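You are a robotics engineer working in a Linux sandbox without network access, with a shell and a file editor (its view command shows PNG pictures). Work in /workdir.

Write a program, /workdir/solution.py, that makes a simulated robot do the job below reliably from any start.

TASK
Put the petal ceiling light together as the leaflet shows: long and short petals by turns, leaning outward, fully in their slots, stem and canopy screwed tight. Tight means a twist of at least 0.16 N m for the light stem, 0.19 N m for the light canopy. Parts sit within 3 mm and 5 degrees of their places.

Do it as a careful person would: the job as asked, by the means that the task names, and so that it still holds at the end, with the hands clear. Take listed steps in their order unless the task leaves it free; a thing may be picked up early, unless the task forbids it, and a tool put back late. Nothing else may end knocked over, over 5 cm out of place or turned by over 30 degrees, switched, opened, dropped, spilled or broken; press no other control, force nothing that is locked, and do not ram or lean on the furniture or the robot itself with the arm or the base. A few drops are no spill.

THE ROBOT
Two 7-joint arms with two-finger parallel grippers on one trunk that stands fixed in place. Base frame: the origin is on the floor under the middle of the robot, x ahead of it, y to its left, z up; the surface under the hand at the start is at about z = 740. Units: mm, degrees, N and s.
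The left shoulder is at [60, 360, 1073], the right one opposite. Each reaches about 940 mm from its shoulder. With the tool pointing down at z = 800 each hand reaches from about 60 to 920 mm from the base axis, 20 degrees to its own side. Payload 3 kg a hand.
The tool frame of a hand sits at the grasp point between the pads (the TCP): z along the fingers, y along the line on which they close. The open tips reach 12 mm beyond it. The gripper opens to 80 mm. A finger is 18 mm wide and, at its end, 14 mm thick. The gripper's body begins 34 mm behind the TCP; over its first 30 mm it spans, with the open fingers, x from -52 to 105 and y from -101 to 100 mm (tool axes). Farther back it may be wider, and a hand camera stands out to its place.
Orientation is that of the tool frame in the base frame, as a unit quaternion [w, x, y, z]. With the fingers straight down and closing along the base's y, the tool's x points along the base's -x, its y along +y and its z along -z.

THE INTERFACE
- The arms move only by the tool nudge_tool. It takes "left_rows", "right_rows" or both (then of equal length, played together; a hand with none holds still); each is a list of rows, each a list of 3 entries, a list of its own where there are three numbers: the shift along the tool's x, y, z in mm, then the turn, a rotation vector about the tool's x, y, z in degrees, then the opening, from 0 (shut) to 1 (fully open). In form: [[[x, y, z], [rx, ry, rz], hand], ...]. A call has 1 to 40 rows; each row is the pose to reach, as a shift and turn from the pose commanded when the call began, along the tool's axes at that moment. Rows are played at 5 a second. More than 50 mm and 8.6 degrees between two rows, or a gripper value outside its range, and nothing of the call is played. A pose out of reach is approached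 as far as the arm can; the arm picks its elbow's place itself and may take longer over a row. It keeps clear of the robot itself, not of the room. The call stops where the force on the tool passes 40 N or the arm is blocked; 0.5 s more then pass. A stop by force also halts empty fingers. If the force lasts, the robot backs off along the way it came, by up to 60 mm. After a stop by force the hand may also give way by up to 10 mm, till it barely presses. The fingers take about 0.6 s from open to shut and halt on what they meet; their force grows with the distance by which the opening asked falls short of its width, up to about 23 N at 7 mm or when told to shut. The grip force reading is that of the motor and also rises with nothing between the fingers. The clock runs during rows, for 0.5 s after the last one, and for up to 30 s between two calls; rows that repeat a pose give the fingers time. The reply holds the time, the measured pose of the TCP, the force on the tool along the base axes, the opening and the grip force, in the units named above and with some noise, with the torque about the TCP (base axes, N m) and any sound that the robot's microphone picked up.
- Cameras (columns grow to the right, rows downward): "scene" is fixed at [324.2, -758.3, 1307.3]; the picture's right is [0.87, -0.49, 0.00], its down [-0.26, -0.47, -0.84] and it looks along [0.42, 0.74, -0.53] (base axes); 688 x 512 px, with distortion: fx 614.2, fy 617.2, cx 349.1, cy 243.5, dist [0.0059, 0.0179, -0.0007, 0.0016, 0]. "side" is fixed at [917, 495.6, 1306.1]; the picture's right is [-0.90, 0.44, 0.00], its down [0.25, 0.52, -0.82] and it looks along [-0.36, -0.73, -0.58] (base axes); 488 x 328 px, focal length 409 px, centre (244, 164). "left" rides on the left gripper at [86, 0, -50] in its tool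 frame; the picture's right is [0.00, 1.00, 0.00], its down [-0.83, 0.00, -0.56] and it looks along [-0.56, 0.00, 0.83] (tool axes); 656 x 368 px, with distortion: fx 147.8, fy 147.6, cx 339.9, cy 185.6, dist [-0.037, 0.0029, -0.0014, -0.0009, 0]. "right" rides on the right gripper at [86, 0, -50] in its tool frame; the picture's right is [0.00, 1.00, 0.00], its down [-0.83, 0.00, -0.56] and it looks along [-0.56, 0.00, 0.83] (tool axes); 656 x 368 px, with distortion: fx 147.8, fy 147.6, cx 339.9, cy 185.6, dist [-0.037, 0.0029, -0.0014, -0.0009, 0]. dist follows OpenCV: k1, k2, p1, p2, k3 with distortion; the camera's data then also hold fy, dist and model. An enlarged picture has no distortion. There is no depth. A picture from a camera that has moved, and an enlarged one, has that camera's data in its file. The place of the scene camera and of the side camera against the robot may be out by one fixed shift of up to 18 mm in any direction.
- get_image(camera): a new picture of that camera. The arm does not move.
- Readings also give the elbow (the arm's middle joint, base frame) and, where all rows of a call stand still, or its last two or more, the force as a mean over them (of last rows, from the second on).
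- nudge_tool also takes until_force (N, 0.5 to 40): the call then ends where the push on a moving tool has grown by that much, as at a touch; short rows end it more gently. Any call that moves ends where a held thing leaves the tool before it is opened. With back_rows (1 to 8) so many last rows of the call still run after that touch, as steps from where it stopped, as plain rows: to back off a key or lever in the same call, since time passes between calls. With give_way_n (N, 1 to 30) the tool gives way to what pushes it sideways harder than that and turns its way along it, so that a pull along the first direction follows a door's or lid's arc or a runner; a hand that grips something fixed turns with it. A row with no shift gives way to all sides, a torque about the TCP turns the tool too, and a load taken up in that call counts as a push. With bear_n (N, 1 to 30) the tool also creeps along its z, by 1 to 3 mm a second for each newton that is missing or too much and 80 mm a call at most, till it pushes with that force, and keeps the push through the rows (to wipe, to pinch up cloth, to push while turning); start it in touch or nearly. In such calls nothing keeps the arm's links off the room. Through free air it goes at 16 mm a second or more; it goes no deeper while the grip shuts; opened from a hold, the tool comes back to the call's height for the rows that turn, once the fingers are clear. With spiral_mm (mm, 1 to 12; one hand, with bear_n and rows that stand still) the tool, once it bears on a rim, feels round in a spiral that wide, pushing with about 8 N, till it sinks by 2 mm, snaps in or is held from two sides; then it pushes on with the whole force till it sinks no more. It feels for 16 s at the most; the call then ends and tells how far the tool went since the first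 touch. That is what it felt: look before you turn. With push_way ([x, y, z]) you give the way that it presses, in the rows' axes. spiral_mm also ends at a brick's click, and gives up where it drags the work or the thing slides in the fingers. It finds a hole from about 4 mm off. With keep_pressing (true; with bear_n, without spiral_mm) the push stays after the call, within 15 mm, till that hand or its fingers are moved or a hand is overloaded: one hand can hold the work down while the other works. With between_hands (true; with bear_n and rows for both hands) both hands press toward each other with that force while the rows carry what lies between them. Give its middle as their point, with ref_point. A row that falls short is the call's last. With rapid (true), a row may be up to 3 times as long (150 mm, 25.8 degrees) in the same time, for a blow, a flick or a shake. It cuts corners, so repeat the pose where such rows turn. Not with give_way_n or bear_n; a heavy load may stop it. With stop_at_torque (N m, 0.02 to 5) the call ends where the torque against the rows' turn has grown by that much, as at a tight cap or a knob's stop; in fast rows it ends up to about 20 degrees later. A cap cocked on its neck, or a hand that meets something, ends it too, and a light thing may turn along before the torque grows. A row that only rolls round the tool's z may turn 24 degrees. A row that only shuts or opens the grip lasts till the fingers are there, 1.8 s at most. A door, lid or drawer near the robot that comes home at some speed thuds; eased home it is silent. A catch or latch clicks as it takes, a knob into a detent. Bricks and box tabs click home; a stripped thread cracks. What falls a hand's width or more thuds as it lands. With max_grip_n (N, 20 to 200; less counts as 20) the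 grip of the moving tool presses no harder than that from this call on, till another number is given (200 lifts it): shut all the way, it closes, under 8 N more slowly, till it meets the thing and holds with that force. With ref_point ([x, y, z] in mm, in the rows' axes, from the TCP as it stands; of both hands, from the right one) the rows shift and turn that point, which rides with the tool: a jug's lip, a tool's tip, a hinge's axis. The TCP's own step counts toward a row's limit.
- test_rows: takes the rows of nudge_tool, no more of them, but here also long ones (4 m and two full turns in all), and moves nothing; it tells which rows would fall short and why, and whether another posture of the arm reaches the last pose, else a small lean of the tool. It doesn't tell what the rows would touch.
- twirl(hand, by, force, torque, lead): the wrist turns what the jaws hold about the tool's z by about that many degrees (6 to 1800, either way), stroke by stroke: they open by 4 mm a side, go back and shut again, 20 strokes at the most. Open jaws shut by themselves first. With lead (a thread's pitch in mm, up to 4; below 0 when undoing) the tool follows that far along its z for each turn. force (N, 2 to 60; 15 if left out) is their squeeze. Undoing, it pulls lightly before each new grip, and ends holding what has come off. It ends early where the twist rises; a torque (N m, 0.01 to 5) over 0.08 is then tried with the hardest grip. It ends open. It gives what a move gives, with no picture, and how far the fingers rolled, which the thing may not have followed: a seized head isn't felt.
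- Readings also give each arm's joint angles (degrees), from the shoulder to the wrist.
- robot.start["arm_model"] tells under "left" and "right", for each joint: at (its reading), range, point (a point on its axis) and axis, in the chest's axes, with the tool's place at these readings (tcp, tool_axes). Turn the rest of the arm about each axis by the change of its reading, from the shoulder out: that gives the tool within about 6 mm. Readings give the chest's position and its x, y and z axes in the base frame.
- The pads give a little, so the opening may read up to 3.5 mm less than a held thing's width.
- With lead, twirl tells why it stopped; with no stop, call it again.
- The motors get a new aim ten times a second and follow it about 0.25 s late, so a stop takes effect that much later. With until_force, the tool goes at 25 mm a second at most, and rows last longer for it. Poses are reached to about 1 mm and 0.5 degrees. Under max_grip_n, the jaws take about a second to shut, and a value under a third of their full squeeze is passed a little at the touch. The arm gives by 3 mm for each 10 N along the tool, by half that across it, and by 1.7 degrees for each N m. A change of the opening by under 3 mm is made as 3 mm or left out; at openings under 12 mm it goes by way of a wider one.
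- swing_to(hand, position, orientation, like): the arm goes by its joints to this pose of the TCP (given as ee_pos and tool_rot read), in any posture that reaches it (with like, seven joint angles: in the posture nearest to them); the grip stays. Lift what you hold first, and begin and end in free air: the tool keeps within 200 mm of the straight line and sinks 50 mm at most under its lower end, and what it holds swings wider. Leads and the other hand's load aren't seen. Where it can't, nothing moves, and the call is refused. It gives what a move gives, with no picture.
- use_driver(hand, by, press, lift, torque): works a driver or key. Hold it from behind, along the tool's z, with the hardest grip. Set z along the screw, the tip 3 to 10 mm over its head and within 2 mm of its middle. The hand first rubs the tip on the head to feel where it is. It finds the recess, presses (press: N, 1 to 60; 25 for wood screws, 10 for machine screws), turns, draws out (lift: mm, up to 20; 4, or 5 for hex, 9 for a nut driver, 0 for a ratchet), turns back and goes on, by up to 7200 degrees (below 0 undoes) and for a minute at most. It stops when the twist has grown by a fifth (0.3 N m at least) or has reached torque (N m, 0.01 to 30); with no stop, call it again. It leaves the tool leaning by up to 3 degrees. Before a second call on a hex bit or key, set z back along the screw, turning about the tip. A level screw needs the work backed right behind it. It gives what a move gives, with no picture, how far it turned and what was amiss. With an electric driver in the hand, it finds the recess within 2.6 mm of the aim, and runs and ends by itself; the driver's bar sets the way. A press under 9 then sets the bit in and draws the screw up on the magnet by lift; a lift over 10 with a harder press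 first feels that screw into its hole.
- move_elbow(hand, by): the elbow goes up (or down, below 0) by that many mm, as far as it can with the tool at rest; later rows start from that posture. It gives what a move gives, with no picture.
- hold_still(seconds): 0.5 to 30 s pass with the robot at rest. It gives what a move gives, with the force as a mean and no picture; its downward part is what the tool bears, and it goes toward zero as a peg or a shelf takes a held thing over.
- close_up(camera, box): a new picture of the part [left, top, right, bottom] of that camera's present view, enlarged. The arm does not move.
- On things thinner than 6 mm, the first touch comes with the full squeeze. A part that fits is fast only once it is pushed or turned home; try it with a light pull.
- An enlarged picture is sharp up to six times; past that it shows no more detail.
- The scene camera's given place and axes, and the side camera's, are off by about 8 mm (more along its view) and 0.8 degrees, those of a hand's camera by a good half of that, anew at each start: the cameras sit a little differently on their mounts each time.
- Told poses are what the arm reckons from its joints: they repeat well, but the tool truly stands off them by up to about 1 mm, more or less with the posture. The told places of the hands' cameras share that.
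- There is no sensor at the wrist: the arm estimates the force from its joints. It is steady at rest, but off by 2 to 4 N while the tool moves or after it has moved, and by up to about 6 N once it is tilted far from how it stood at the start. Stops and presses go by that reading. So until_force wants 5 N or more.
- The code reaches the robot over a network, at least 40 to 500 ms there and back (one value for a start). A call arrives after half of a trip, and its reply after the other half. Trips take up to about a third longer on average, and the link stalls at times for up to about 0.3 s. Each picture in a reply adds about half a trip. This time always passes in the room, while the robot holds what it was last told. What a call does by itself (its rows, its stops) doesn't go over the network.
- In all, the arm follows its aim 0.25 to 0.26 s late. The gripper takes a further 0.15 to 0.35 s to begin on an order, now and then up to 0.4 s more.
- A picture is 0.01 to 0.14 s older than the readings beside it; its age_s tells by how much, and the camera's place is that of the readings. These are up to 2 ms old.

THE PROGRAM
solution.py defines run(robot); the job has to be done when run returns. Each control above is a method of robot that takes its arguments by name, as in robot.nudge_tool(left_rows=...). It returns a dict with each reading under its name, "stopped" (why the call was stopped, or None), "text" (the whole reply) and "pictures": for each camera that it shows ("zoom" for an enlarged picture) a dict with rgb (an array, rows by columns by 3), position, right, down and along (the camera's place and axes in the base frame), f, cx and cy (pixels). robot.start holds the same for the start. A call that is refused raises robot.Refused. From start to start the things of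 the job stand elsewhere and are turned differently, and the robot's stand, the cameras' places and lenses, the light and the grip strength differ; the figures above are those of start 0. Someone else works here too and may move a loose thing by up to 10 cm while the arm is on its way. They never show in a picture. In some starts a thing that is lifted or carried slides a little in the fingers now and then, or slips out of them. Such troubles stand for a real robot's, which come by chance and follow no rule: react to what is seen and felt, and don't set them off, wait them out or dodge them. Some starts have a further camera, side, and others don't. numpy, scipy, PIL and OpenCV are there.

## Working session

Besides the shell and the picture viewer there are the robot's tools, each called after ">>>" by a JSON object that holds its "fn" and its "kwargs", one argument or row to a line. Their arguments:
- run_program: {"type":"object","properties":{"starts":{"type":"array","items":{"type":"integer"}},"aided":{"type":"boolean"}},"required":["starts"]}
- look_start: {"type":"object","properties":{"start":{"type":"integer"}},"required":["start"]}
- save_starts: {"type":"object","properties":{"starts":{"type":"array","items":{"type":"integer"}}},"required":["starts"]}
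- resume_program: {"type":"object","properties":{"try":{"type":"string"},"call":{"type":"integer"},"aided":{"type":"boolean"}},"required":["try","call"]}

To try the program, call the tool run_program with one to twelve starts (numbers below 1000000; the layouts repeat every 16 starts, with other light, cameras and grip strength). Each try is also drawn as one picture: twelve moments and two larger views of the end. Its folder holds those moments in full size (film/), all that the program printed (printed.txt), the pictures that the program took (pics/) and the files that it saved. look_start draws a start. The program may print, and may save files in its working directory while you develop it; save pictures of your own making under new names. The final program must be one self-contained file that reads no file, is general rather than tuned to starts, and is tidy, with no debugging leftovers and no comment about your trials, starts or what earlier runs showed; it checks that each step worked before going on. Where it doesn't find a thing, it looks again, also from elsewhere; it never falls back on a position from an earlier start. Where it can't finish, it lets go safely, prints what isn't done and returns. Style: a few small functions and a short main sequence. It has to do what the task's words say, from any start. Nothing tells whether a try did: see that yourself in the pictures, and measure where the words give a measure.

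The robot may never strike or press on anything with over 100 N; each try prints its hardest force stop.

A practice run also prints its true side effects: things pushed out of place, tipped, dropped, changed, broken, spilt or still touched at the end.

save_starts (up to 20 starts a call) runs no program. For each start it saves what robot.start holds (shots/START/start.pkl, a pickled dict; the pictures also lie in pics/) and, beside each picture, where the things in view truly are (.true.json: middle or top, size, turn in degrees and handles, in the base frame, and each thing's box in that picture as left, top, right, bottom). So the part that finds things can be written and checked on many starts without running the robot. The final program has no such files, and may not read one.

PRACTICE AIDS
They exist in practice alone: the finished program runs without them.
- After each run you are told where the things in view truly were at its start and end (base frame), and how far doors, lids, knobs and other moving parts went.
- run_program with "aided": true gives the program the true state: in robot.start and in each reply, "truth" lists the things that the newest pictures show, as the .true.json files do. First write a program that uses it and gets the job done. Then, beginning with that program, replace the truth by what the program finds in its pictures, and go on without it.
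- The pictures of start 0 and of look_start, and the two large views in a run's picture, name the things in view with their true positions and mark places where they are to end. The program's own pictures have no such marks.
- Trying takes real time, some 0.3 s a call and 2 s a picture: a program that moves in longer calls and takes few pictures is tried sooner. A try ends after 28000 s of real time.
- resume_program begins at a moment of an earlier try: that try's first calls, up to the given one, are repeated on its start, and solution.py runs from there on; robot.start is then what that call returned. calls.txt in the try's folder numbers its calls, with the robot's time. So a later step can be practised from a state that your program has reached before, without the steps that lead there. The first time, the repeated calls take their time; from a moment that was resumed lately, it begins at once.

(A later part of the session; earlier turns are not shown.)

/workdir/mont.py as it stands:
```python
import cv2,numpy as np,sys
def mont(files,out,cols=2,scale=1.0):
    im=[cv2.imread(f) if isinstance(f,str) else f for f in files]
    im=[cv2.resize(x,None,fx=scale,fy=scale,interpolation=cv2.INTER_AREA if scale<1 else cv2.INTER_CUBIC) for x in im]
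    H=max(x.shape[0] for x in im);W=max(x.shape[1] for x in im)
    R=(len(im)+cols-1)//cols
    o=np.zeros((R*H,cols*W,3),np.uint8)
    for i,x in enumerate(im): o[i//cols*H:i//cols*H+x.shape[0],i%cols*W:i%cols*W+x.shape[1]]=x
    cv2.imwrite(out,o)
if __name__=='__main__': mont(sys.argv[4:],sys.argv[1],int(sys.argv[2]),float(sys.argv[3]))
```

```bash
cd /workdir; cat src/30_arm.py src/35_looking.py
```

```text
# ---------------------------------------------------------------- the arms

class Arm:
    """One arm with its camera. `grip` is the pose of the held thing in the tool frame."""

    def __init__(self, cell, name):
        start = cell.readings
        self.cell, self.name, self.side = cell, name, 1 if name == "left" else -1
        chest = pose(start["chest position"], np.transpose(start["chest axes"]))
        self.kinematics = Kinematics(start["arm_model"][name], chest)
        self.camera, self.lens = Camera(name), start["pictures"][name]
        self.mount = inverse(self.tool) @ told_pose(self.lens)
        self.opening, self.held, self.grip = 80.0, None, None

    @property
    def tool(self):
        w, x, y, z = self.cell.readings[self.name + "_tool_rot"]
        return pose(self.cell.readings[self.name + "_ee_pos"], Rotation.from_quat([x, y, z, w]).as_matrix())

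    @property
    def joints(self):
        return np.array(self.cell.readings[self.name + "_joint angles"])

    @property
    def gap(self):
        return self.cell.readings[self.name + "_finger_gap"]

    @property
    def other(self):
        return next(arm for arm in self.cell.arms if arm is not self)

    def play(self, steps, **options):
        """Play rows of shifts and turns; gives why they were stopped, if they were."""
        rows = [[list(map(float, step[:3])), list(map(float, step[3:])), self.opening / 80] for step in steps]
        return self.cell.call("nudge_tool", **{self.name + "_rows": rows}, **options)["stopped"]

    def set_opening(self, opening):
        self.opening = min(float(opening), 80.0)
        self.play(np.zeros((2, 6)))

    def follow(self, tools):
        for first in range(0, len(tools), 20):
            stopped = self.play([twist(inverse(self.tool) @ tool) for tool in tools[first:first + 20]])
            if stopped:
                raise Trouble(f"the {self.name} arm was stopped: {stopped}")

    def move(self, goal, step=15.0, within=1.5):
        """Go straight to a pose."""
        for _ in range(3):
            way = twist(inverse(self.tool) @ goal)
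            if max(length(way[:3]), length(way[3:])) < within:
                return
            self.follow([self.tool @ untwist(part) for part in parts_of(way, step)])
        if length(self.tool[:3, 3] - goal[:3, 3]) > 4:
            raise Trouble(f"the {self.name} arm falls short")

    def touch(self, goal, force=6.0, step=2.0):
        """Go slowly towards a pose till something is met; gives the way that is left."""
        self.play(parts_of(twist(inverse(self.tool) @ goal), step), until_force=force)
        return length(self.tool[:3, 3] - goal[:3, 3])

    def back_off(self, distance):
        self.move(self.tool @ shift(z=-distance))

    def raised(self, tool, height):
        """A pose brought up to a height, and a little nearer to the shoulder."""
        rise = height - tool[2, 3]
        inwards = unit((self.kinematics.points[0] - tool[:3, 3]) * (1, 1, 0))
        return shift(*rise * (UP + 0.3 * inwards * (length(tool[:2, 3]) > 550))) @ tool

    def way_through(self, stops):
        """Postures and poses, a row apart, that lead through the stops by even joint motion."""
        joints, reached = self.kinematics.solve(stops)
        if not reached.all():
            return None
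        corners = np.vstack([self.joints, joints])
        joints = np.vstack([np.linspace(a, b, 400) for a, b in zip(corners, corners[1:])])
        tools = self.kinematics.forward(joints)[0]
        changes = np.diff(tools, axis=0)
        turns = np.degrees(np.linalg.norm(changes[:, :3, :3], axis=(1, 2)) / 2 ** 0.5)
        rows = np.cumsum(np.maximum(length(changes[:, :3, 3]) / 22, turns / 5.5))
        chosen = np.searchsorted(rows, np.linspace(0, rows[-1], int(rows[-1]) + 2))
        return joints[chosen], np.concatenate([tools[chosen[:-1]], [stops[-1]]])

    def travel(self, goal):
        """Go to a pose by a clear way, over the things if need be."""
        obstacles = self.cell.obstacles(self, but=self.held)
        for height in (0, 860, 930, 1000, 1070, 1140):
            way = self.way_through([self.raised(end, height) for end in (self.tool, goal) if end[2, 3] < height] + [goal])
            if way:
                room = obstacles.room_for(self.kinematics, *way, self.gap)
                if self.held:
                    room = np.minimum(room, obstacles.room_at(moved(way[1] @ self.grip, self.held.shape.probe)))
                if room.min() >= min(16, room[0], room[-1]) - 1 and room[-1] > 3:
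                    self.follow(way[1][1:])
                    return self.move(goal, within=3)
        raise Trouble(f"the {self.name} arm has no clear way")

    def park(self):
        rest = shift(310, 570 * self.side, 1090) @ downward()
        if length(self.tool[:3, 3] - rest[:3, 3]) > 10:
            self.travel(rest)

    def picture(self, box):
        reply = self.cell.call("close_up", camera=self.name, box=[int(edge) for edge in box])
        own = hand_solids(self.tool, self.gap)[:2 * len(FINGER) + 1]
        return View(self.camera, reply["pictures"]["zoom"]).among(own + hand_solids(self.other.tool, self.other.gap))

    def picture_of(self, thing, margin=12.0):
        """An enlarged picture of a thing with a margin of so many mm."""
        points = moved(thing.pose, thing.shape.probe)[:, None] + margin * np.r_[np.eye(3), -np.eye(3)]
        seen = moved(inverse(self.tool @ self.mount @ self.camera.offset), points.reshape(-1, 3))
        slopes = np.clip(seen[:, :2] / np.maximum(seen[:, 2:], 10), -1.3, 1.3)
        pixels = slopes * (1 + self.lens["dist"][0] * (slopes ** 2).sum(1, keepdims=True)) * self.lens["f"]
        pixels += (self.lens["cx"], self.lens["cy"])
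        size = np.array(self.lens["rgb"].shape[1::-1])
        middle, half = (pixels.min(0) + pixels.max(0)) / 2, np.maximum(np.ptp(pixels, axis=0) / 2, 35)
        return self.picture([*np.clip(middle - half, 0, size - 40), *np.clip(middle + half, 40, size)])

    def strain(self, tools):
        """How awkward poses are for this arm, endless where out of reach, and the postures for them."""
        joints, reached = self.kinematics.solve(tools)
        spare = np.minimum(joints - self.kinematics.low, self.kinematics.high - joints)
        strain = ramp(spare, 25, 0).sum(1) + (length(joints[:, :6] - Kinematics.REST) / 130) ** 2
        return np.where(reached, strain, np.inf), joints


def parts_of(way, step):
    """A shift and turn in growing parts, no more than a step apart."""
    count = int(max(length(way[:3]) / step, length(way[3:]) / 5)) + 1
    return np.outer(np.linspace(0, 1, min(count, 40) + 1)[1:], way)


# ---------------------------------------------------------------- what is on the table

class Thing:
    """A thing with its pose; `seat` is its place on the hub once it has been seen to sit there."""

    def __init__(self, shape, where):
        self.shape, self.pose, self.seat, self.tried = shape, where, None, []

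    def solids(self):
        return [(shape, self.pose) for shape in [self.shape] + {HUB: [POST], LEAFLET: [FOOT]}.get(self.shape, [])]


class Cell:
    """The robot, its latest readings and what is known of the table."""

    def __init__(self, robot):
        self.robot, self.readings = robot, dict(robot.start)
        self.things, self.clutter, self.surveys = [], np.zeros((0, 3)), 0
        self.arms = [Arm(self, name) for name in HANDS]

    def call(self, control, **arguments):
        try:
            reply = getattr(self.robot, control)(**arguments)
        except self.robot.Refused as refusal:
            raise Trouble(f"{control} was refused: {refusal}") from refusal
        self.readings.update(reply)
        for arm in self.arms:
            if arm.held:
                arm.held.pose = arm.tool @ arm.grip
        return reply

    def of(self, shape):
        return [thing for thing in self.things if thing.shape is shape]

    def mounted(self, shape=None):
        return [thing for thing in self.things if thing.seat is not None and shape in (None, thing.shape)]

    @property
    def hub(self):
        if not self.of(HUB):
            raise Trouble("the hub is not to be seen")
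        return self.of(HUB)[0]

    def put(self, thing, where):
        """Note a thing's new pose; what sits on the hub goes along with it."""
        change = where @ inverse(thing.pose)
        for each in [thing] + (self.mounted() if thing.shape is HUB else []):
            each.pose = change @ each.pose

    def solids(self, but=None):
        return [solid for thing in self.things for solid in thing.solids() if thing is not but or solid[0] is POST]

    def obstacles(self, arm, but=None):
        other = arm.other
        points = skin_of(self.solids(but)), self.clutter, arm_skin(other.kinematics, other.joints, other.tool, other.gap)
        return Obstacles(np.vstack(points))

    def refit(self, thing, views, changes=(np.eye(4),), leeway=FREE):
        """A thing's pose and its support in views, starting from changes of its known pose."""
        views = [view.among(self.solids(but=thing)) for view in views]
        return best_fit(thing.shape, [thing.pose @ change for change in changes], views, leeway)


# ---------------------------------------------------------------- looking

def spins(step, up_to=360):
    return [turn(z=angle) for angle in range(0, up_to, step)]


STANDING = [shift(z=height) for height in (0, 8, 22)]
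# Shape, how many there are, the height up to which it is searched for, and how it may stand.
SOUGHT = [(HUB, 1, 40, spins(6, 36)), (RACK, 2, 35, spins(6, 180)), (BOARD, 1, 20, spins(6, 180)),
          (LEAFLET, 2, 25, [shift(-15)]), (RING, 1, 70, STANDING), (STEM, 1, 160, STANDING),
          (CANOPY, 1, 70, STANDING), (SHORT, 5, 135, None), (LONG, 5, 170, None)]


def survey(cell):
    """Pictures of the whole table from both hands, each time from somewhat other places."""
    views, offset = [], np.array([(0, 0, 0), (30, 70, 10), (-20, -70, 20)][cell.surveys % 3])
    cell.surveys += 1
    for arm, lanes in zip(cell.arms, ((-480, -300, -120), (380, 210, 40))):
        arm.other.park()
        stations, own = [(330, 1100, -20, 170), (500, 1100, -15, 170), (650, 1075, 0, 145)], []
        for y in lanes:
            for x, z, pitch, row in stations:
                arm.travel(shift(*offset + (x, y, z)) @ downward(0, pitch) @ shift(*-arm.mount[:3, 3]))
                own.append(arm.picture([170, row - 97, 510, row + 97]))
            stations.reverse()
        arm.camera.learn_table_colour(own)
        views += own
    return views


def learn_camera(cell, arm, survey_views):
    """Find how the camera sits on its mount, by turning the hand over the hub."""
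    hub, views, yaws = cell.hub, [], [90, 0, -90, -180]
    x, y = hub.pose[:2, 3] - arm.kinematics.points[0, :2]
    arm.other.park()
    for height in (250, 145):
        for yaw in yaws:
            tool = shift(*hub.pose[:2, 3], TABLE + height) @ downward(np.degrees(np.arctan2(y, x)) + arm.side * yaw)
            arm.travel(shift(*-unit([x, y, 0]) * max(0, np.hypot(x, y) - 750)) @ tool)
            views.append(arm.picture_of(hub, 18))
        yaws.reverse()
    views += best_views([view for view in survey_views if view.camera is arm.camera], HUB, hub.pose, 4)
    where = calibrate(arm.camera, hub.pose, views, (12, 12, 9, 7, 5, 4, 3, 2))
    where, _ = best_fit(HUB, [where @ change for change in look_alikes(HUB)], views[3:6], UPRIGHT)
    where = calibrate(arm.camera, where, views, (2, 1, 0.6, 0.6))
    if fit(HUB, where, views[:8], (1,), UPRIGHT)[1] < 0.6:
        arm.camera.offset = np.eye(4)
        raise Trouble("the hub is not where it was seen")
    cell.put(hub, where)
    arm.camera.learnt = True


def find_hub(cell, views):
    """Search each camera's views apart, as the cameras may not agree yet."""
    _, _, height, stances = SOUGHT[0]
    for arm in cell.arms:
        own = [view for view in views if view.camera is arm.camera]
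        for where in search(HUB, own, 1, height, stances):
            yield fit(HUB, where, best_views(own, HUB, where, 6), (2,), UPRIGHT)[1], where


def still_there(cell, thing, views):
    views = best_views(views, thing.shape, thing.pose, 6)
    where, support = cell.refit(thing, views, leeway=FREE if thing.shape in PARTS else UPRIGHT)
    if thing.seat is None and thing.shape is not HUB:
        thing.pose = where
    return support > 0.45 or (thing.seat is not None and thing.shape not in PETALS)


def take_stock(cell):
    """Look over the whole table; forget what is no longer where it was, and search for what is missing."""
    views = survey(cell)
    if not all(arm.camera.learnt for arm in cell.arms):
        cell.things = [Thing(HUB, where) for _, where in sorted(find_hub(cell, views), key=lambda pair: pair[0])[-1:]]
        for arm in reversed(cell.arms):
            learn_camera(cell, arm, views)
    cell.things = [thing for thing in cell.things if still_there(cell, thing, views)]
    if not cell.of(HUB):
        cell.things = [thing for thing in cell.things if thing.seat is None]
    for shape, count, height, stances in SOUGHT:
        for ways in [stances] + [None] * (shape in (RING, STEM, CANOPY)):
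            if len(cell.of(shape)) < count:
                alike = [solid for solid in cell.solids() if look_the_same(solid[0], shape)]
                open_views = [view.among(cell.solids()).without(alike) for view in views]
                found = search(shape, open_views, count - len(cell.of(shape)), height, ways)
                cell.things += [Thing(shape, where) for where in found]
    cell.clutter = find_clutter([view.without(cell.solids()) for view in views])


def look_the_same(one, other):
    colours = {one.colour, other.colour}
    return len(colours) == 1 or colours in ({"canopy", "brass"}, {"canopy", "white"})


def views_of(cell, arm, thing, count=2):
    """Pictures of a thing from well different sides."""
    middle, sights, views = moved(thing.pose, thing.shape.middle), [], []
    back = shift(z=-90 - 0.8 * thing.shape.radius)
    tools = np.array([shift(*middle + (0, 0, rise)) @ downward(yaw, pitch) @ back
                      for yaw in range(0, 360, 15) for pitch in (-20, 0, 15, 30) for rise in (0, 60)])
    strain, joints = arm.strain(tools)
    room = cell.obstacles(arm).room_for(arm.kinematics, joints, tools, arm.gap)
    eyes = (tools @ arm.mount)[:, :3, 3]
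    lines = middle + np.linspace(0.15, 0.8, 12)[:, None] * (eyes - middle)[:, None]
    blocked = ramp(cell.obstacles(arm, but=thing).room_at(lines), 20, 5)
    cost = np.where(room > 15, strain + 2 * blocked + length(eyes - middle) / 100, np.inf)
    for _ in range(count):
        alike = sum(5 * ramp(unit(eyes - middle) @ sight, 0.7, 1) for sight in sights)
        best = np.argmin(cost + alike + length(joints - arm.joints) / 150)
        if np.isinf(cost[best]):
            raise Trouble(f"the {thing.shape.name} cannot be looked at")
        arm.travel(tools[best])
        sights.append(unit(eyes[best] - middle))
        views.append(arm.picture_of(thing, 15))
    return views


def locate(cell, thing, views):
    """Bring a thing's pose up to date; it is forgotten if the views don't show it."""
    changes = look_alikes(thing.shape) if thing.shape is not HUB else [np.eye(4)]
    where, support = cell.refit(thing, views, changes, FREE if thing.shape is not HUB else LEVEL)
    if support < 0.5:
        if thing.shape is not HUB:
            cell.things.remove(thing)
        raise Lost(f"the {thing.shape.name} is not where it was")
    cell.put(thing, where)


def look_at_held(cell, arm, viewer=None):
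    """Find how the thing sits in the hand, also when it has slid or turned there."""
    thing, viewer = arm.held, viewer or arm
    slides = [np.eye(4)] + [untwist(sign * np.array(slide)) for slide in SLIDES for sign in (1, -1)]
    changes = [inverse(arm.grip) @ slide @ arm.grip for slide in slides]
    for margin in (10, 45):
        where, support = cell.refit(thing, [viewer.picture_of(thing, margin)], changes)
        if support > (0.7 if margin == 10 else 0.45):
            thing.pose, arm.grip = where, inverse(arm.tool) @ where
            return
    raise Lost(f"the {thing.shape.name} is not seen in the {arm.name} hand")


SLIDES = [(0, 0, 0, 0, 9, 0), (0, 0, 0, 12, 0, 0), (0, 0, 7, 0, 0, 0), (0, 0, 0, 0, 0, 15), (0, 0, 0, 0, 20, 0),
          (0, 0, 0, 26, 0, 0), (0, 0, 0, 0, 32, 0), (0, 0, 0, 0, 45, 0)]
```

```bash
cd /workdir; cat src/40_grasps.py src/45_handling.py src/50_main.py
```

```text
# ---------------------------------------------------------------- grasps and seats

Grasp = collections.namedtuple("Grasp", "tool width opening cost final")
Grasp.__doc__ = "A tool pose in a part's frame; `final` grasps are those with which the part can be mounted."


def grasps_about(shape, frame, width, cost, depths, leans=((0, 0),), extras=(12,), angles=range(0, 360, 15), final=False):
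    """Grasps that close along the y of a frame, coming from the given angles round it.

    A lean is a roll and a yaw by which the fingers stand askew to the faces that they meet.
    """
    for angle, flip, depth in itertools.product(angles, (0, 180), depths):
        square = frame @ turn(y=angle) @ turn(z=flip)
        if hand_room(square @ shift(z=-depth), width + 3, shape.skin) > 0:
            for (roll, yaw), extra in itertools.product(leans, extras):
                lowest = depth + abs(roll) * width / 115
                if lowest < 10.6:
                    odd = ramp(lowest, 5, 10) + abs(roll) / 25 + abs(yaw) / 12 + abs(extra - extras[0]) / 15
                    tool = square @ turn(x=roll) @ turn(z=yaw) @ shift(z=-depth)
                    yield Grasp(tool, width, width + extra, cost + odd + final * abs(angle) / 60, final)


def petal_grasps(shape):
    spine = np.c_[shape.spine[:, 0], np.zeros(len(shape.spine)), shape.spine[:, 1]]
    widest, tab = shape.spine[:, 2].argmax(), shift(z=-11.5)
    askew = list(itertools.product((0, -10, 10, -20, 20, -28, 28), (0, -12, 12, -24, 24)))
    rolled = [(roll, 0) for roll in range(-30, 31, 15)]
    yield from grasps_about(shape, tab, TAB_WIDTH, 0, (2, 5, 7.5, 9.5), askew, (12, 8))
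    yield from grasps_about(shape, shift(*spine[widest]), shape.spine[widest, 2], 0.3, (2, 5, 7.5), askew[:15], (12, 7, 20))
    yield from grasps_about(shape, tab @ turn(z=90), 3, 0.3, (2, 5), rolled, (17,))
    for a, b in zip(spine[2:-1], spine[3:]):
        yield from grasps_about(shape, tool_pose((a + b) / 2, a - b, np.cross(a - b, (0, 1, 0))), 2, 0.3, (0, 6),
                                rolled, (18,), (60, 75, 90, 105, 120, 240, 255, 270, 285, 300))
    a, b = spine[-2:]
    tip = tool_pose(b + unit(a - b) * (length(a - b) - 8), a - b, np.cross(a - b, (0, 1, 0)))
    yield from grasps_about(shape, tip, 2, 0, (3,), extras=(20,), angles=range(-45, 46, 15), final=True)


def round_grasps(shape):
    width = 2 * shape.vertices[:, 0].max()
    heights = {RING: (22, 15, 8), STEM: (118, 60, 12), CANOPY: (28,)}[shape]
    for height in heights:
        frame = shift(z=height) @ turn(y=180)
        yield from grasps_about(shape, frame, width, 1, (1, 6), extras=(14, 8))
        if height == heights[0]:
            angles = (0,) if shape in SCREWED else range(-30, 31, 10)
            yield from grasps_about(shape, frame, width, 0, (1,), extras=(14, 8), angles=angles, final=True)


@functools.cache
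def grasps_of(shape):
    return sorted(petal_grasps(shape) if shape in PETALS else round_grasps(shape), key=lambda grasp: grasp.cost)


def free_seats(cell, shape):
    """The poses on the hub that a part may take next; short and long petals go by turns."""
    if shape not in PETALS:
        return [spin @ shift(z=SEAT_HEIGHT[shape]) for spin in spins(15)]
    seats = [slot @ shift(z=TAB_LENGTH - ENTRY[shape]) for slot in SLOTS]
    taken = {k: thing.shape for k, seat in enumerate(seats) for thing in cell.mounted() if np.allclose(thing.seat, seat)}
    return [seat for k, seat in enumerate(seats)
            if k not in taken and all(((k - j) % 2 == 0) == (other is shape) for j, other in taken.items())]


def seat_costs(cell, arm, thing, holds):
    """How hard it is to bring a part to each free seat, for each tool pose in the part's frame."""
    seats = cell.hub.pose @ np.array(free_seats(cell, thing.shape))
    tools = (seats @ np.array(holds)[:, None]).reshape(-1, 4, 4)
    strain, joints = arm.strain(tools)
    strain = np.maximum(strain, arm.strain(shift(z=ENTRY[thing.shape] + HOVER) @ tools)[0])
    gap = 22 if thing.shape in PETALS else 2 * thing.shape.vertices[:, 0].max() + 12
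    obstacles, reached = Obstacles(skin_of(cell.solids(but=thing))), np.isfinite(strain)
    if reached.any():
        room = obstacles.room_for(arm.kinematics, joints[reached], tools[reached], gap)
        strain[reached] += np.where(room > 2, ramp(room, 10, 2), np.inf)
    return strain.reshape(len(holds), len(seats))


def final_grasps(cell, arm, thing):
    """The grasps with which an arm could mount a part, with the cost of that added."""
    grasps = [grasp for grasp in grasps_of(thing.shape) if grasp.final]
    costs = seat_costs(cell, arm, thing, [grasp.tool for grasp in grasps]).min(1)
    return [grasp._replace(cost=grasp.cost + cost) for grasp, cost in zip(grasps, costs) if np.isfinite(cost)]


def best_grasp(cell, arm, thing):
    """The cheapest grasp, with its cost, by which an arm can take a thing from where it is."""
    detour = 4 if final_grasps(cell, arm.other, thing) or thing.shape not in PETALS else 8
    grasps = [grasp._replace(cost=grasp.cost + detour) for grasp in grasps_of(thing.shape) if not grasp.final]
    grasps += final_grasps(cell, arm, thing)
    if thing.shape not in PETALS:
        grasps = [grasp._replace(tool=spin @ grasp.tool) for spin in spins(10) for grasp in grasps]
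    tools = thing.pose @ np.array([grasp.tool for grasp in grasps])
    costs = np.array([grasp.cost for grasp in grasps]) + 5 * (1 + tools[:, 2, 2]) + doubts(thing, tools)
    order = [k for k in np.argsort(costs) if tools[k, 2, 2] < -0.35 and hand_height(tools[k], grasps[k].opening) > 0.8]
    obstacles, best = cell.obstacles(arm), (np.inf, None)
    points = obstacles.near(moved(thing.pose, thing.shape.middle), 380)
    for batch in (order[first:first + 150] for first in range(0, len(order), 150)):
        if costs[batch[0]] > best[0]:
            break
        strain, joints = arm.strain(tools[batch])
        strain = np.maximum(strain, arm.strain(tools[batch] @ shift(z=-APPROACH))[0])
        strain[obstacles.room_at(arm_balls(arm.kinematics, joints), ARM_RADIUS + 5) < ARM_RADIUS] = np.inf
        for k, cost in zip(batch, costs[batch] + strain):
            room = 25
            for back, spare in ((0, 0), (APPROACH / 4, 0), (APPROACH / 2, 0), (APPROACH, 3)):
                if cost + 2 * ramp(room, 5, 1) < best[0] and room > 1:
                    room = min(room, hand_room(tools[k] @ shift(z=-back), grasps[k].opening, points) - spare)
            if cost + 2 * ramp(room, 5, 1) < best[0] and room > 1:
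                best = cost + 2 * ramp(room, 5, 1), grasps[k]
    return best


def doubts(thing, tools):
    """An added cost for grasps like those that have been tried in vain."""
    return sum(3.0 * (length(tools[:, :3, 3] - tool[:3, 3]) < 15) for tool in thing.tried)


# ---------------------------------------------------------------- handling the parts

def pick(cell, arm, thing, views):
    """Take a thing that the views have just shown, and lift it clear."""
    _, grasp = best_grasp(cell, arm, thing)
    if grasp is None:
        raise Trouble(f"no grasp is free on the {thing.shape.name}")
    arm.set_opening(grasp.opening)
    arm.travel(thing.pose @ grasp.tool @ shift(z=-APPROACH))
    last = [arm.picture_of(thing)]
    locate(cell, thing, views + last)
    if cell.refit(thing, last, leeway=FIXED)[1] < 0.3:
        raise Lost(f"the {thing.shape.name} has been moved")
    goal = thing.pose @ grasp.tool
    goal = shift(z=max(0, 0.8 - hand_height(goal, grasp.opening))) @ goal
    thing.tried.append(goal)
    arm.move(goal @ shift(z=-18), within=0.5)
    if arm.touch(goal) > 3 and arm.touch(goal) > 3:
        arm.move(goal @ shift(z=-APPROACH))
        raise Lost(f"something is in the way of the {thing.shape.name}")
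    close_on(arm, thing)
    lift(cell, arm)
    look_at_held(cell, arm)
    return grasp


def close_on(arm, thing):
    arm.set_opening(0)
    arm.held, arm.grip = thing, inverse(arm.tool) @ thing.pose


def let_go(arm, distance=50):
    arm.held = None
    arm.set_opening(max(arm.gap + 12, 22))
    arm.back_off(distance)


def lift(cell, arm):
    """Raise what is held: straight out of a slot or off a peg, then by the roomiest way."""
    arm.move(shift(z=24) @ arm.tool, step=3)
    obstacles = cell.obstacles(arm, but=arm.held)
    ways = [45 * UP] + [moved(spin @ turn(y=lean), 55 * UP) for lean in (30, 60, 90) for spin in spins(30)]

    def room(way):
        tools = np.array([shift(*part * way) @ arm.tool for part in (0.33, 0.66, 1)])
        strain, joints = arm.strain(tools)
        rooms = np.minimum(obstacles.room_for(arm.kinematics, joints, tools, arm.gap),
                           obstacles.room_at(moved(tools @ arm.grip, arm.held.shape.probe)))
        return min(rooms.min(), 8) + min(rooms[-1], 15) / 2 - 100 * np.isinf(strain[-1])

    arm.move(shift(*max(ways, key=room)) @ arm.tool, step=8)


def meeting_pose(cell, giver, grasp):
    """Where to hold a part so that the other hand can take it with a grasp; None if there is no such pose."""
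    taker, hold, turns = giver.other, inverse(giver.grip), Rotation.random(5000, random_state=0)
    poses = many_poses(np.zeros((5000, 3)), turns) @ shift(*-(hold[:3, 3] + grasp.tool[:3, 3]) / 2)
    giving, taking = (poses @ hold)[:, :3, 2], (poses @ grasp.tool)[:, :3, 2]
    slant = 3 * np.maximum(giving[:, 2], taking[:, 2]) + giver.side * (giving - taking)[:, 1]
    places = np.array(list(itertools.product((480, 560), range(-200, 201, 100), (900, 960, 1020))))
    order = np.argsort(slant)[:40]
    poses = np.concatenate([shift(*place) @ poses[order] for place in places])
    over_hub = ramp(length(places[:, :2] - cell.hub.pose[:2, 3]), 220, 80)
    costs = np.add.outer(over_hub + (places[:, 2] - 900) / 150, slant[order]).ravel()
    stages = [(giver, hold), (giver, hold @ shift(z=-50)), (taker, grasp.tool), (taker, grasp.tool @ shift(z=-100))]
    strains, postures = zip(*(arm.strain(poses @ tool) for arm, tool in stages))
    costs += np.maximum(*strains[:2]) + np.maximum(*strains[2:])
    obstacles = Obstacles(np.vstack([skin_of(cell.solids(but=giver.held)), cell.clutter]))
    for k in np.argsort(costs)[:min(200, np.isfinite(costs).sum())]:
        rooms = [obstacles.room_for(arm.kinematics, joints[k:k + 1], poses[k:k + 1] @ tool, 60)[0]
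                 for (arm, tool), joints in zip(stages, postures)]
        balls = [arm_balls(stages[n][0].kinematics, postures[n][k:k + 1])[0] for n in (0, 2)]
        if min(*rooms, obstacles.room_at(moved(poses[k], giver.held.shape.probe))) > 20 and \
                length(balls[0][:, None] - balls[1]).min() > 2 * ARM_RADIUS + 30:
            return poses[k]
    return None


def plan_hand_over(cell, giver):
    """A grasp for the other hand, a final one if that may be, and the part's pose for the meeting."""
    thing, hold = giver.held, inverse(giver.grip)
    points = [skin_of(hand_solids(hold @ shift(z=-back), max(giver.gap + 12, 22))) for back in (0, 40)]
    points = np.vstack(points + [thing.shape.skin])
    finals = sorted(final_grasps(cell, giver.other, thing), key=lambda grasp: grasp.cost)
    grasps = finals + [grasp for grasp in grasps_of(thing.shape)[:600] if not grasp.final]
    if thing.shape not in PETALS:
        grasps = [grasp._replace(tool=spin @ grasp.tool) for grasp in grasps for spin in spins(45)]
    clear = (grasp for grasp in grasps if hold[:3, 2] @ grasp.tool[:3, 2] < 0.6 and
             all(hand_room(grasp.tool @ shift(z=-back), grasp.opening, points) > 3.5 for back in (0, 25, 50, 100)))
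    for grasp in itertools.islice(clear, 12):
        where = meeting_pose(cell, giver, grasp)
        if where is not None:
            return grasp, where
    raise Trouble(f"the {thing.shape.name} cannot be passed to the other hand")


def hand_over(cell, giver):
    """Pass the part to the other hand; gives that hand and its grasp."""
    thing, taker = giver.held, giver.other
    grasp, where = plan_hand_over(cell, giver)
    giver.travel(where @ inverse(giver.grip))
    look_at_held(cell, giver)
    taker.set_opening(grasp.opening)
    taker.travel(thing.pose @ grasp.tool @ shift(z=-100))
    look_at_held(cell, giver, viewer=taker)
    taker.move(thing.pose @ grasp.tool @ shift(z=-35))
    look_at_held(cell, giver, viewer=taker)
    goal = thing.pose @ grasp.tool
    taker.move(goal @ shift(z=-20), within=0.5)
    taker.touch(goal, force=8)
    taker.move(goal, within=1)
    taker.set_opening(0)
    if taker.gap < max(0.5, grasp.width - 5):
        let_go(taker, 100)
        raise Trouble(f"the {taker.name} hand missed the {thing.shape.name}")
    giver.held = None
    close_on(taker, thing)
    let_go(giver)
    giver.park()
    look_at_held(cell, taker)
    return taker, grasp


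def set_down(cell, arm):
    """Put what is held on a free spot of the table, upright if it is round and the hand can do that."""
    thing, obstacles = arm.held, cell.obstacles(arm, but=arm.held)
    spots = np.array(list(itertools.product(range(400, 741, 20), range(-500, 401, 20), [TABLE])))
    free = Obstacles(obstacles.points[obstacles.points[:, 2] < 1000] * (1, 1, 0)).tree.query(spots * (1, 1, 0))[0]
    costs = 4 * ramp(free, 130, 30) + length(spots - (540, 150 * arm.side, TABLE)) / 200
    for stance in [np.eye(4)] * (thing.shape not in PETALS) + [pose(axes=thing.pose[:3, :3])]:
        stance = shift(*-moved(stance, thing.shape.middle)[:2], -moved(stance, thing.shape.vertices)[:, 2].min()) @ stance
        tools = np.array([shift(*spot) @ spin @ stance @ inverse(arm.grip)
                          for spot in spots[np.argsort(costs)[:30]] for spin in spins(30)])
        strain, joints = arm.strain(tools)
        room = obstacles.room_for(arm.kinematics, joints, tools, arm.gap + 12)
        strain += np.where(room > 1, np.repeat(np.sort(costs)[:30], 12), np.inf) + length(joints - arm.joints) / 300
        if np.isfinite(strain.min()):
            goal = tools[strain.argmin()]
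            arm.travel(shift(z=50) @ goal)
            arm.move(shift(z=8) @ goal, within=0.5)
            arm.touch(shift(z=-3) @ goal, force=5, step=1)
            return let_go(arm, APPROACH)
    raise Trouble(f"there is no place for the {thing.shape.name}")


def off_seat(cell, thing, seat):
    """The shift of a part's lower end from a seat, and the angle by which it is out."""
    end = shift(z=thing.shape.vertices[:, 2].min())
    error = inverse(cell.hub.pose @ seat @ end) @ thing.pose @ end
    angles = twist(error)[3:] if thing.shape in PETALS else np.degrees(np.arccos(min(error[2, 2], 1)))
    return error[:3, 3], np.linalg.norm(angles)


def line_up(cell, arm, seat):
    """Bring the held part just over a seat, going by pictures of both from the same spot."""
    thing = arm.held
    for height in (5, 3, 3, 3):
        locate(cell, cell.hub, [arm.picture_of(cell.hub, 8)])
        look_at_held(cell, arm)
        error, angle = off_seat(cell, thing, seat)
        if length(error[:2]) < 0.6 and angle < 1.2 and error[2] < ENTRY[thing.shape] + 8:
            break
        arm.move(cell.hub.pose @ seat @ shift(z=ENTRY[thing.shape] + height) @ inverse(arm.grip), step=8, within=0.4)


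def insert(cell, arm):
    """Bring the held part into the easiest free seat, or onto its thread; gives the seat."""
    thing, entry = arm.held, ENTRY[arm.held.shape]
    seat = free_seats(cell, thing.shape)[seat_costs(cell, arm, thing, [inverse(arm.grip)]).argmin()]

    def tool_at(height, aside=(0, 0)):
        return cell.hub.pose @ seat @ shift(*aside, height) @ inverse(arm.grip)

    arm.travel(tool_at(entry + HOVER))
    for aside in ((0, 0), (0, 0), (0.7, 0), (-0.7, 0), (0, 1), (0, -1)):
        line_up(cell, arm, seat)
        arm.move(tool_at(entry + 2, aside), within=0.25)
        for _ in range(2):
            arm.touch(tool_at(0 if thing.shape in SCREWED else -2, aside), step=1.5)
            if off_seat(cell, thing, seat)[0][2] < (entry if thing.shape in SCREWED else 0.5):
                return seat
        arm.move(shift(z=entry + 5 - off_seat(cell, thing, seat)[0][2]) @ arm.tool, step=3)
    arm.move(shift(z=HOVER) @ arm.tool)
    raise Trouble(f"the {thing.shape.name} does not go in")


def run_down(cell, arm):
    """Turn a part down its thread till the twist rises."""
    arm.held = None
    for _ in range(5):
        if cell.call("twirl", hand=arm.name, by=900, force=10, torque=0.07, lead=PITCH)["stopped"]:
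            break
    arm.opening = min(arm.gap + 4, 80)


def hub_follows(cell, arm, strokes, press=None):
    """Turn the gripped part on in short strokes; tells whether the hub came along."""
    locate(cell, cell.hub, [arm.picture_of(cell.hub)])
    before = cell.hub.pose
    for _ in range(strokes):
        arm.play(parts_of(np.array([0, 0, 0, 0, 0, 12.0]), 1), **({"bear_n": press} if press else {}))
        where, support = cell.refit(cell.hub, [arm.picture_of(cell.hub)], leeway=LEVEL)
        cell.put(cell.hub, where)
        if abs(twist(inverse(before) @ where)[5]) > 2.5:
            return True
    return False


def grip_on_axis(cell, arm, thing):
    """Take hold of a part that stands on its thread, with the wrist wound back."""
    grasp = next(grasp for grasp in grasps_of(thing.shape) if grasp.final)
    middle = shift(*cell.hub.pose[:2, 3], moved(thing.pose, grasp.tool[:3, 3])[2])
    tools = np.array([middle @ downward(yaw) for yaw in range(0, 360, 10)])
    goal = tools[np.argmin(arm.strain(tools)[0] + arm.strain(tools @ turn(z=150))[0] + arm.strain(tools @ turn(z=75))[0])]
    arm.set_opening(grasp.opening)
    arm.travel(goal @ shift(z=-APPROACH))
    arm.move(goal, within=0.3)
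    arm.set_opening(0)


def tighten(cell, arm, thing):
    """Turn the part on while pressing the hub down.

    Pressed like this the hub only turns along, or the fingers only slip, at well over the twist asked for.
    """
    grip_on_axis(cell, arm, thing)
    if thing.shape is STEM:
        tight = hub_follows(cell, arm, 7)
        hub_follows(cell, arm, 5, PRESS)
    else:
        tight = hub_follows(cell, arm, 12, PRESS)
    let_go(arm, APPROACH)
    return tight


# ---------------------------------------------------------------- the job

def choose(cell, shape):
    """The loose part of a shape that is easiest to take, and the arm for it."""
    loose = [thing for thing in cell.of(shape) if thing.seat is None]
    if not loose:
        raise Lost(f"no loose {shape.name} is to be seen")
    for thing in loose:
        if seat_under(cell, thing, 12) is not None:
            above = shift(z=150) @ cell.hub.pose @ downward()
            return thing, min(cell.arms, key=lambda arm: arm.strain(above)[0][0])
    cost, thing, arm = min(((best_grasp(cell, arm, thing)[0], thing, arm) for thing in loose for arm in cell.arms),
                           key=lambda option: option[0])
    if np.isinf(cost):
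        raise Lost(f"no grasp is free on a {shape.name}")
    return thing, arm


def seat_under(cell, thing, up_to):
    """The free seat that a part is in, give or take a height; None if there is none."""
    for seat in free_seats(cell, thing.shape):
        error, angle = off_seat(cell, thing, seat)
        if length(error[:2]) < 2.5 and -3 < error[2] < up_to and angle < 5:
            return seat
    return None


def examine(cell, arm, thing):
    """Look at a part closely, and at the hub too if it is near; gives the views."""
    views = views_of(cell, arm, thing)
    locate(cell, thing, views)
    if length(thing.pose[:2, 3] - cell.hub.pose[:2, 3]) < 60:
        locate(cell, cell.hub, [arm.picture_of(cell.hub)] + views)
    return views


def bring(cell, arm, thing, views):
    """Take a part and bring it to its seat, passing it on where needed; gives the arm that holds it there."""
    grasp = pick(cell, arm, thing, views)
    for _ in range(4):
        if grasp.final and np.isfinite(seat_costs(cell, arm, thing, [inverse(arm.grip)]).min()):
            insert(cell, arm)
            return arm
        if thing.shape not in PETALS and inverse(arm.grip)[2, 2] < -0.4:
            break
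        arm, grasp = hand_over(cell, arm)
    set_down(cell, arm)
    return None


def install(cell, shape):
    """Get one more part of a shape into its seat, or at least a step nearer to that."""
    thing, arm = choose(cell, shape)
    arm.other.park()
    views = examine(cell, arm, thing)
    if seat_under(cell, thing, 12 if shape in SCREWED else 1.5) is None:
        arm = bring(cell, arm, thing, views)
        if arm is None:
            return
        if shape in SCREWED:
            run_down(cell, arm)
        let_go(arm)
        examine(cell, arm, thing)
    elif shape in SCREWED:
        grip_on_axis(cell, arm, thing)
        run_down(cell, arm)
        let_go(arm)
        examine(cell, arm, thing)
    seat = seat_under(cell, thing, 1.5)
    if seat is not None and (shape not in SCREWED or tighten(cell, arm, thing)):
        thing.seat = seat


def empty_hands(cell):
    """Put down what the hands still hold."""
    for arm in sorted(cell.arms, key=lambda arm: arm.held is not None):
        if arm.held and arm.gap > 0.5:
            arm.other.park()
            set_down(cell, arm)
        elif arm.opening == 0:
            let_go(arm, 30)


def missing(cell):
    return [shape for shape, count in PARTS.items() if len(cell.mounted(shape)) < count]


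def run(robot):
    cell, troubles, look_again = Cell(robot), [], True
    for _ in range(45):
        try:
            empty_hands(cell)
            if look_again:
                take_stock(cell)
                look_again = False
            if not missing(cell) or len(troubles) > 12:
                break
            install(cell, missing(cell)[0])
        except Trouble as trouble:
            troubles.append(trouble)
            look_again = look_again or isinstance(trouble, Lost)
    for arm in cell.arms:
        with contextlib.suppress(Trouble):
            arm.park()
    if missing(cell):
        print("Not done:", ", ".join(shape.name for shape in missing(cell)), "-", *troubles[-1:])
```

```bash
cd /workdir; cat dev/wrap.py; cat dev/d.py
```

```text
# ======== DEV WRAPPER
import time as _t, pickle as _p, traceback as _tb, os as _os
np.set_printoptions(precision=1,suppress=True,linewidth=200)
_log=open('log.txt','w',buffering=1); _S={'n':0,'cell':None,'pic':0,'truth':{}, 'tr':[]}
_os.makedirs('o',exist_ok=True); _os.makedirs('st',exist_ok=True)
def L(*a): print(f'[{_S["n"]} {_S["cell"].readings["time"]:.0f}s]',*a,file=_log)
def _wrap(owner,name,after=None,before=None):
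    f=getattr(owner,name) if owner else globals()[name]
    def g(*a,**k):
        st=before(*a,**k) if before else None
        r=f(*a,**k)
        if after: after(r,st,*a,**k)
        return r
    if owner: setattr(owner,name,g)
    else: globals()[name]=g
def _nm(t): return f'{t.shape.name}{moved(t.pose,t.shape.middle).round().astype(int)}'
def _terr(t):
    T=_S['cell'].readings.get('truth')
    if not T: return ''
    c=moved(t.pose,t.shape.middle); w=t.shape.name.split()[0]; T=[np.array(x['centre'])-c for x in T if w in x['name']]
    return f' truth{min(T,key=length)}' if T else ' truth?'
def _call(r,st,cell,control,**k):
    _S['n']+=1
    if r.get('stopped') and control!='close_up': L('  stop',control,[x for x in k if x.endswith('rows')],r['stopped'][:110])
    ex=[l for l in r['text'].split('\n') if l.startswith(('sound','fingers rolled','strokes')) or 'heard' in l or 'microphone' in l]
    if ex: L('  note',control,*ex)
_wrap(Cell,'call',_call)
def _ci(r,st,cell,robot):
    _S['cell']=cell
    if _os.path.exists('/workdir/dev/resume.txt') and robot.start['time']>0:
        d=_p.load(open(open('/workdir/dev/resume.txt').read().strip(),'rb')); N={s.name:s for s,*_ in SOUGHT}; _S['n']=d['n']; _S['skip']=1
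        for n,P,seat in d['things']: t=Thing(N[n],P); t.seat=seat; cell.things.append(t)
        cell.clutter=d['clutter']; cell.surveys=1
        for a,(o,c) in zip(cell.arms,d['cams']): a.camera.offset,a.camera.table_colour,a.camera.learnt=o,c,True; a.opening=min(80,a.gap)
_wrap(Cell,'__init__',_ci)
def _dump(cell,*a):
    _p.dump(dict(n=_S['n'],things=[(t.shape.name,t.pose,t.seat) for t in cell.things],clutter=cell.clutter.astype(np.float32),cams=[(a.camera.offset,a.camera.table_colour) for a in cell.arms]),open(f'st/{_S["n"]}.pkl','wb'))
_ts=take_stock
def take_stock(cell):
    if _S.pop('skip',0): return
    t=_t.process_time(); _ts(cell); L('stock',f'cpu{_t.process_time()-t:.0f}',*[f'{s.name}:{len(cell.of(s))}' for s,*_ in SOUGHT],'clutter',len(cell.clutter)); L('   ',*[_nm(t) for t in cell.things if t.shape in PARTS and t.seat is None])
def _tinit(self,*a):
    Exception.__init__(self,*a); L('TROUBLE',type(self).__name__,*a,'@',' '.join(f.name for f in _tb.extract_stack()[-9:-1] if f.name not in('g','run','_run','<module>'))); _S['tr'].append(f'{_S["n"]}:{a[0][:60]}')
Trouble.__init__=_tinit
def _overlay(r,st,cell,thing,views,*a,**k):
    where,sup=r; _S['sup']=sup
    if len(views)>3 or not views: return
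    ims=[]
    for v in views:
        im=v.rgb[...,::-1].copy(); v=v.among(cell.solids(but=thing))
        for u in v.project(outline(v,thing.shape,where)[0]): cv2.circle(im,tuple((u*16).astype(int)),10,(255,255,0),-1,cv2.LINE_AA,4)
        ims.append(cv2.resize(im,(int(im.shape[1]*400/im.shape[0]),400)))
    im=np.hstack(ims); cv2.putText(im,f'{_S["n"]} {sup:.2f}',(4,18),0,.6,(0,255,255),2); cv2.imwrite(f'o/{_S["n"]:04d}_{thing.shape.name[:2]}.jpg',im)
_wrap(Cell,'refit',_overlay)
def _d(t,P): return twist(inverse(P@shift(*t.shape.middle))@t.pose@shift(*t.shape.middle))
_wrap(None,'locate',lambda r,P,c,t,v:L('  locate',_nm(t),_d(t,P),f's{_S["sup"]:.2f}'+_terr(t)),lambda c,t,v:t.pose)
_wrap(None,'look_at_held',lambda r,P,c,a,viewer=None:L('  held',a.name,'by',(viewer or a).name,_d(a.held,P),f's{_S["sup"]:.2f} gap{a.gap}'+_terr(a.held)),lambda c,a,viewer=None:a.held.pose)
_wrap(None,'learn_camera',lambda r,s,c,a,v:L('camera',a.name,twist(a.camera.offset).round(2).tolist(),twist(c.hub.pose),_terr(c.hub)))
_wrap(None,'install',lambda r,s,c,sh:L('done',[(s.name[:2],len(c.mounted(s))) for s in PARTS],f'cpu{_t.process_time():.0f}'),lambda c,sh:(_dump(c),L('INSTALL',sh.name)))
_wrap(None,'choose',lambda r,s,c,sh:L(' chose',_nm(r[0]),r[1].name))
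def _g(g,P): T=P@g.tool; return f"{'F' if g.final else ''}w{g.width:.0f}/{g.opening:.0f}@{g.tool[2,3]:.0f} tilt{np.degrees(np.arccos(-T[2,2])):.0f} c{g.cost:.1f}"
_wrap(None,'best_grasp',lambda r,s,c,a,t:r[1] and _tb.extract_stack()[-3].name=='pick' and L(' grasp',_g(r[1],t.pose),f'{r[0]:.1f}'))
_wrap(None,'plan_hand_over',lambda r,s,c,a:L(' meet',_g(r[0],r[1]),r[1][:3,3],'giver',(r[1]@inverse(a.grip))[:3,2],'taker',(r[1]@r[0].tool)[:3,2]))
_wrap(None,'close_on',lambda r,s,a,t:L('  closed',a.name,a.gap,a.cell.readings[a.name+'_contact_force']))
_wrap(Arm,'touch',lambda r,s,a,goal,**k:L('  touch left',twist(inverse(goal)@a.tool)[:3],a.cell.readings[a.name+'_contact_force']))
_wrap(None,'line_up',lambda r,s,c,a,seat:L('  lined',*off_seat(c,a.held,seat)))
_wrap(None,'insert',lambda r,s,c,a:L(' inserted',*off_seat(c,a.held,r),twist(r)[5].round()))
_wrap(None,'set_down',None,lambda c,a:L(' set_down',_nm(a.held)))
_wrap(None,'hub_follows',lambda r,s,c,a,*k:L('  hub_follows',k,r,twist(inverse(s)@c.hub.pose),a.tool[:3,3],a.cell.readings[a.name+'_torque']),lambda c,a,*k:c.hub.pose)
_wrap(None,'seat_under',lambda r,s,c,t,u:r is not None and L('  seat',u,*off_seat(c,t,r)))
if _os.path.exists('/workdir/dev/extra.py'): exec(open('/workdir/dev/extra.py').read())
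_run=run
def run(robot):
    try: _run(robot)
    except Exception: L(_tb.format_exc()); print(_tb.format_exc()[-600:])
    c=_S['cell']; print(f'calls {_S["n"]} t{c.readings["time"]:.0f} cpu{_t.process_time():.0f}',[len(c.mounted(s)) for s in PARTS],_S['tr'][:8])
import sys,glob,pickle,time; sys.path.insert(0,'/workdir')
for _f in sorted(glob.glob('/workdir/src/*.py')): exec(compile(open(_f).read(),_f,'exec'))
from mont import mont
np.set_printoptions(precision=2,suppress=True,linewidth=160)
def show(view,things,sc=1,crop=None):
    im=cv2.resize(view.rgb[...,::-1],None,fx=sc,fy=sc,interpolation=cv2.INTER_CUBIC)
    for s,w in things:
        for u in view.project(outline(view,s,w)[0]): cv2.circle(im,tuple(((u+.5)*sc*16-8).astype(int)),8 if sc<2 else 12,(255,255,0),-1,cv2.LINE_AA,4)
    return im
def load(s):
    L=pickle.load(open(f'/workdir/data/s{s}.pkl','rb')); tr=L[-1]; cams={h:Camera(h) for h in HANDS}
    t=[t for t in tr if 'hub' in t['name']][0]
    for h in HANDS:
        cams[h].learn_table_colour([View(cams[h],p) for p in L[:-1] if p['cam']==h and p['tag']=='survey'])
        H=calibrate(cams[h],shift(*t['centre'][:2],740)@turn(z=t['yaw']),[View(cams[h],p) for p in L[:-1] if p['cam']==h and p['tag']=='hub'],(7,7,5,4,3,2,1,.6,.6)); load.hub[h]=H; load.hv[h]=[View(cams[h],p) for p in L[:-1] if p['cam']==h and p['tag']=='hub']
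    return [View(cams[p['cam']],p).among(hand_solids(p['tools'][p['cam']],p['gaps'][p['cam']])[:7]) for p in L[:-1] if p['tag']=='survey'],tr,H
load.hub={}; load.hv={}
NAMES={s.name:s for s in(HUB,RACK,BOARD,LEAFLET,CANOPY,RING,STEM,SHORT,LONG)}
class Fake:
    class Refused(Exception): pass
    def __init__(s,lay): s.start=pickle.load(open(f'/workdir/shots/{lay}/start.pkl','rb'))
def setpose(arm,T):
    q=Rotation.from_matrix(T[:3,:3]).as_quat(); r=arm.cell.readings; r[arm.name+'_ee_pos']=T[:3,3]; r[arm.name+'_tool_rot']=[q[3],*q[:3]]; r[arm.name+'_joint angles']=arm.kinematics.solve(T)[0][0]
def fake(lay):
    c=Cell(Fake(lay)); K,c.clutter=pickle.load(open(f'/workdir/data/k{lay+16}.pkl','rb')); c.things=[Thing(NAMES[n],P) for n,P in K]
    for a in c.arms: setpose(a,shift(310,570*a.side,1090)@downward())
    return c
def gdesc(g,P):
    T=P@g.tool; return f"{'F' if g.final else ''}w{g.width:.0f}/{g.opening:.0f}@{g.tool[2,3]:.0f} tilt{np.degrees(np.arccos(-T[2,2])):.0f} c{g.cost:.1f}"
```

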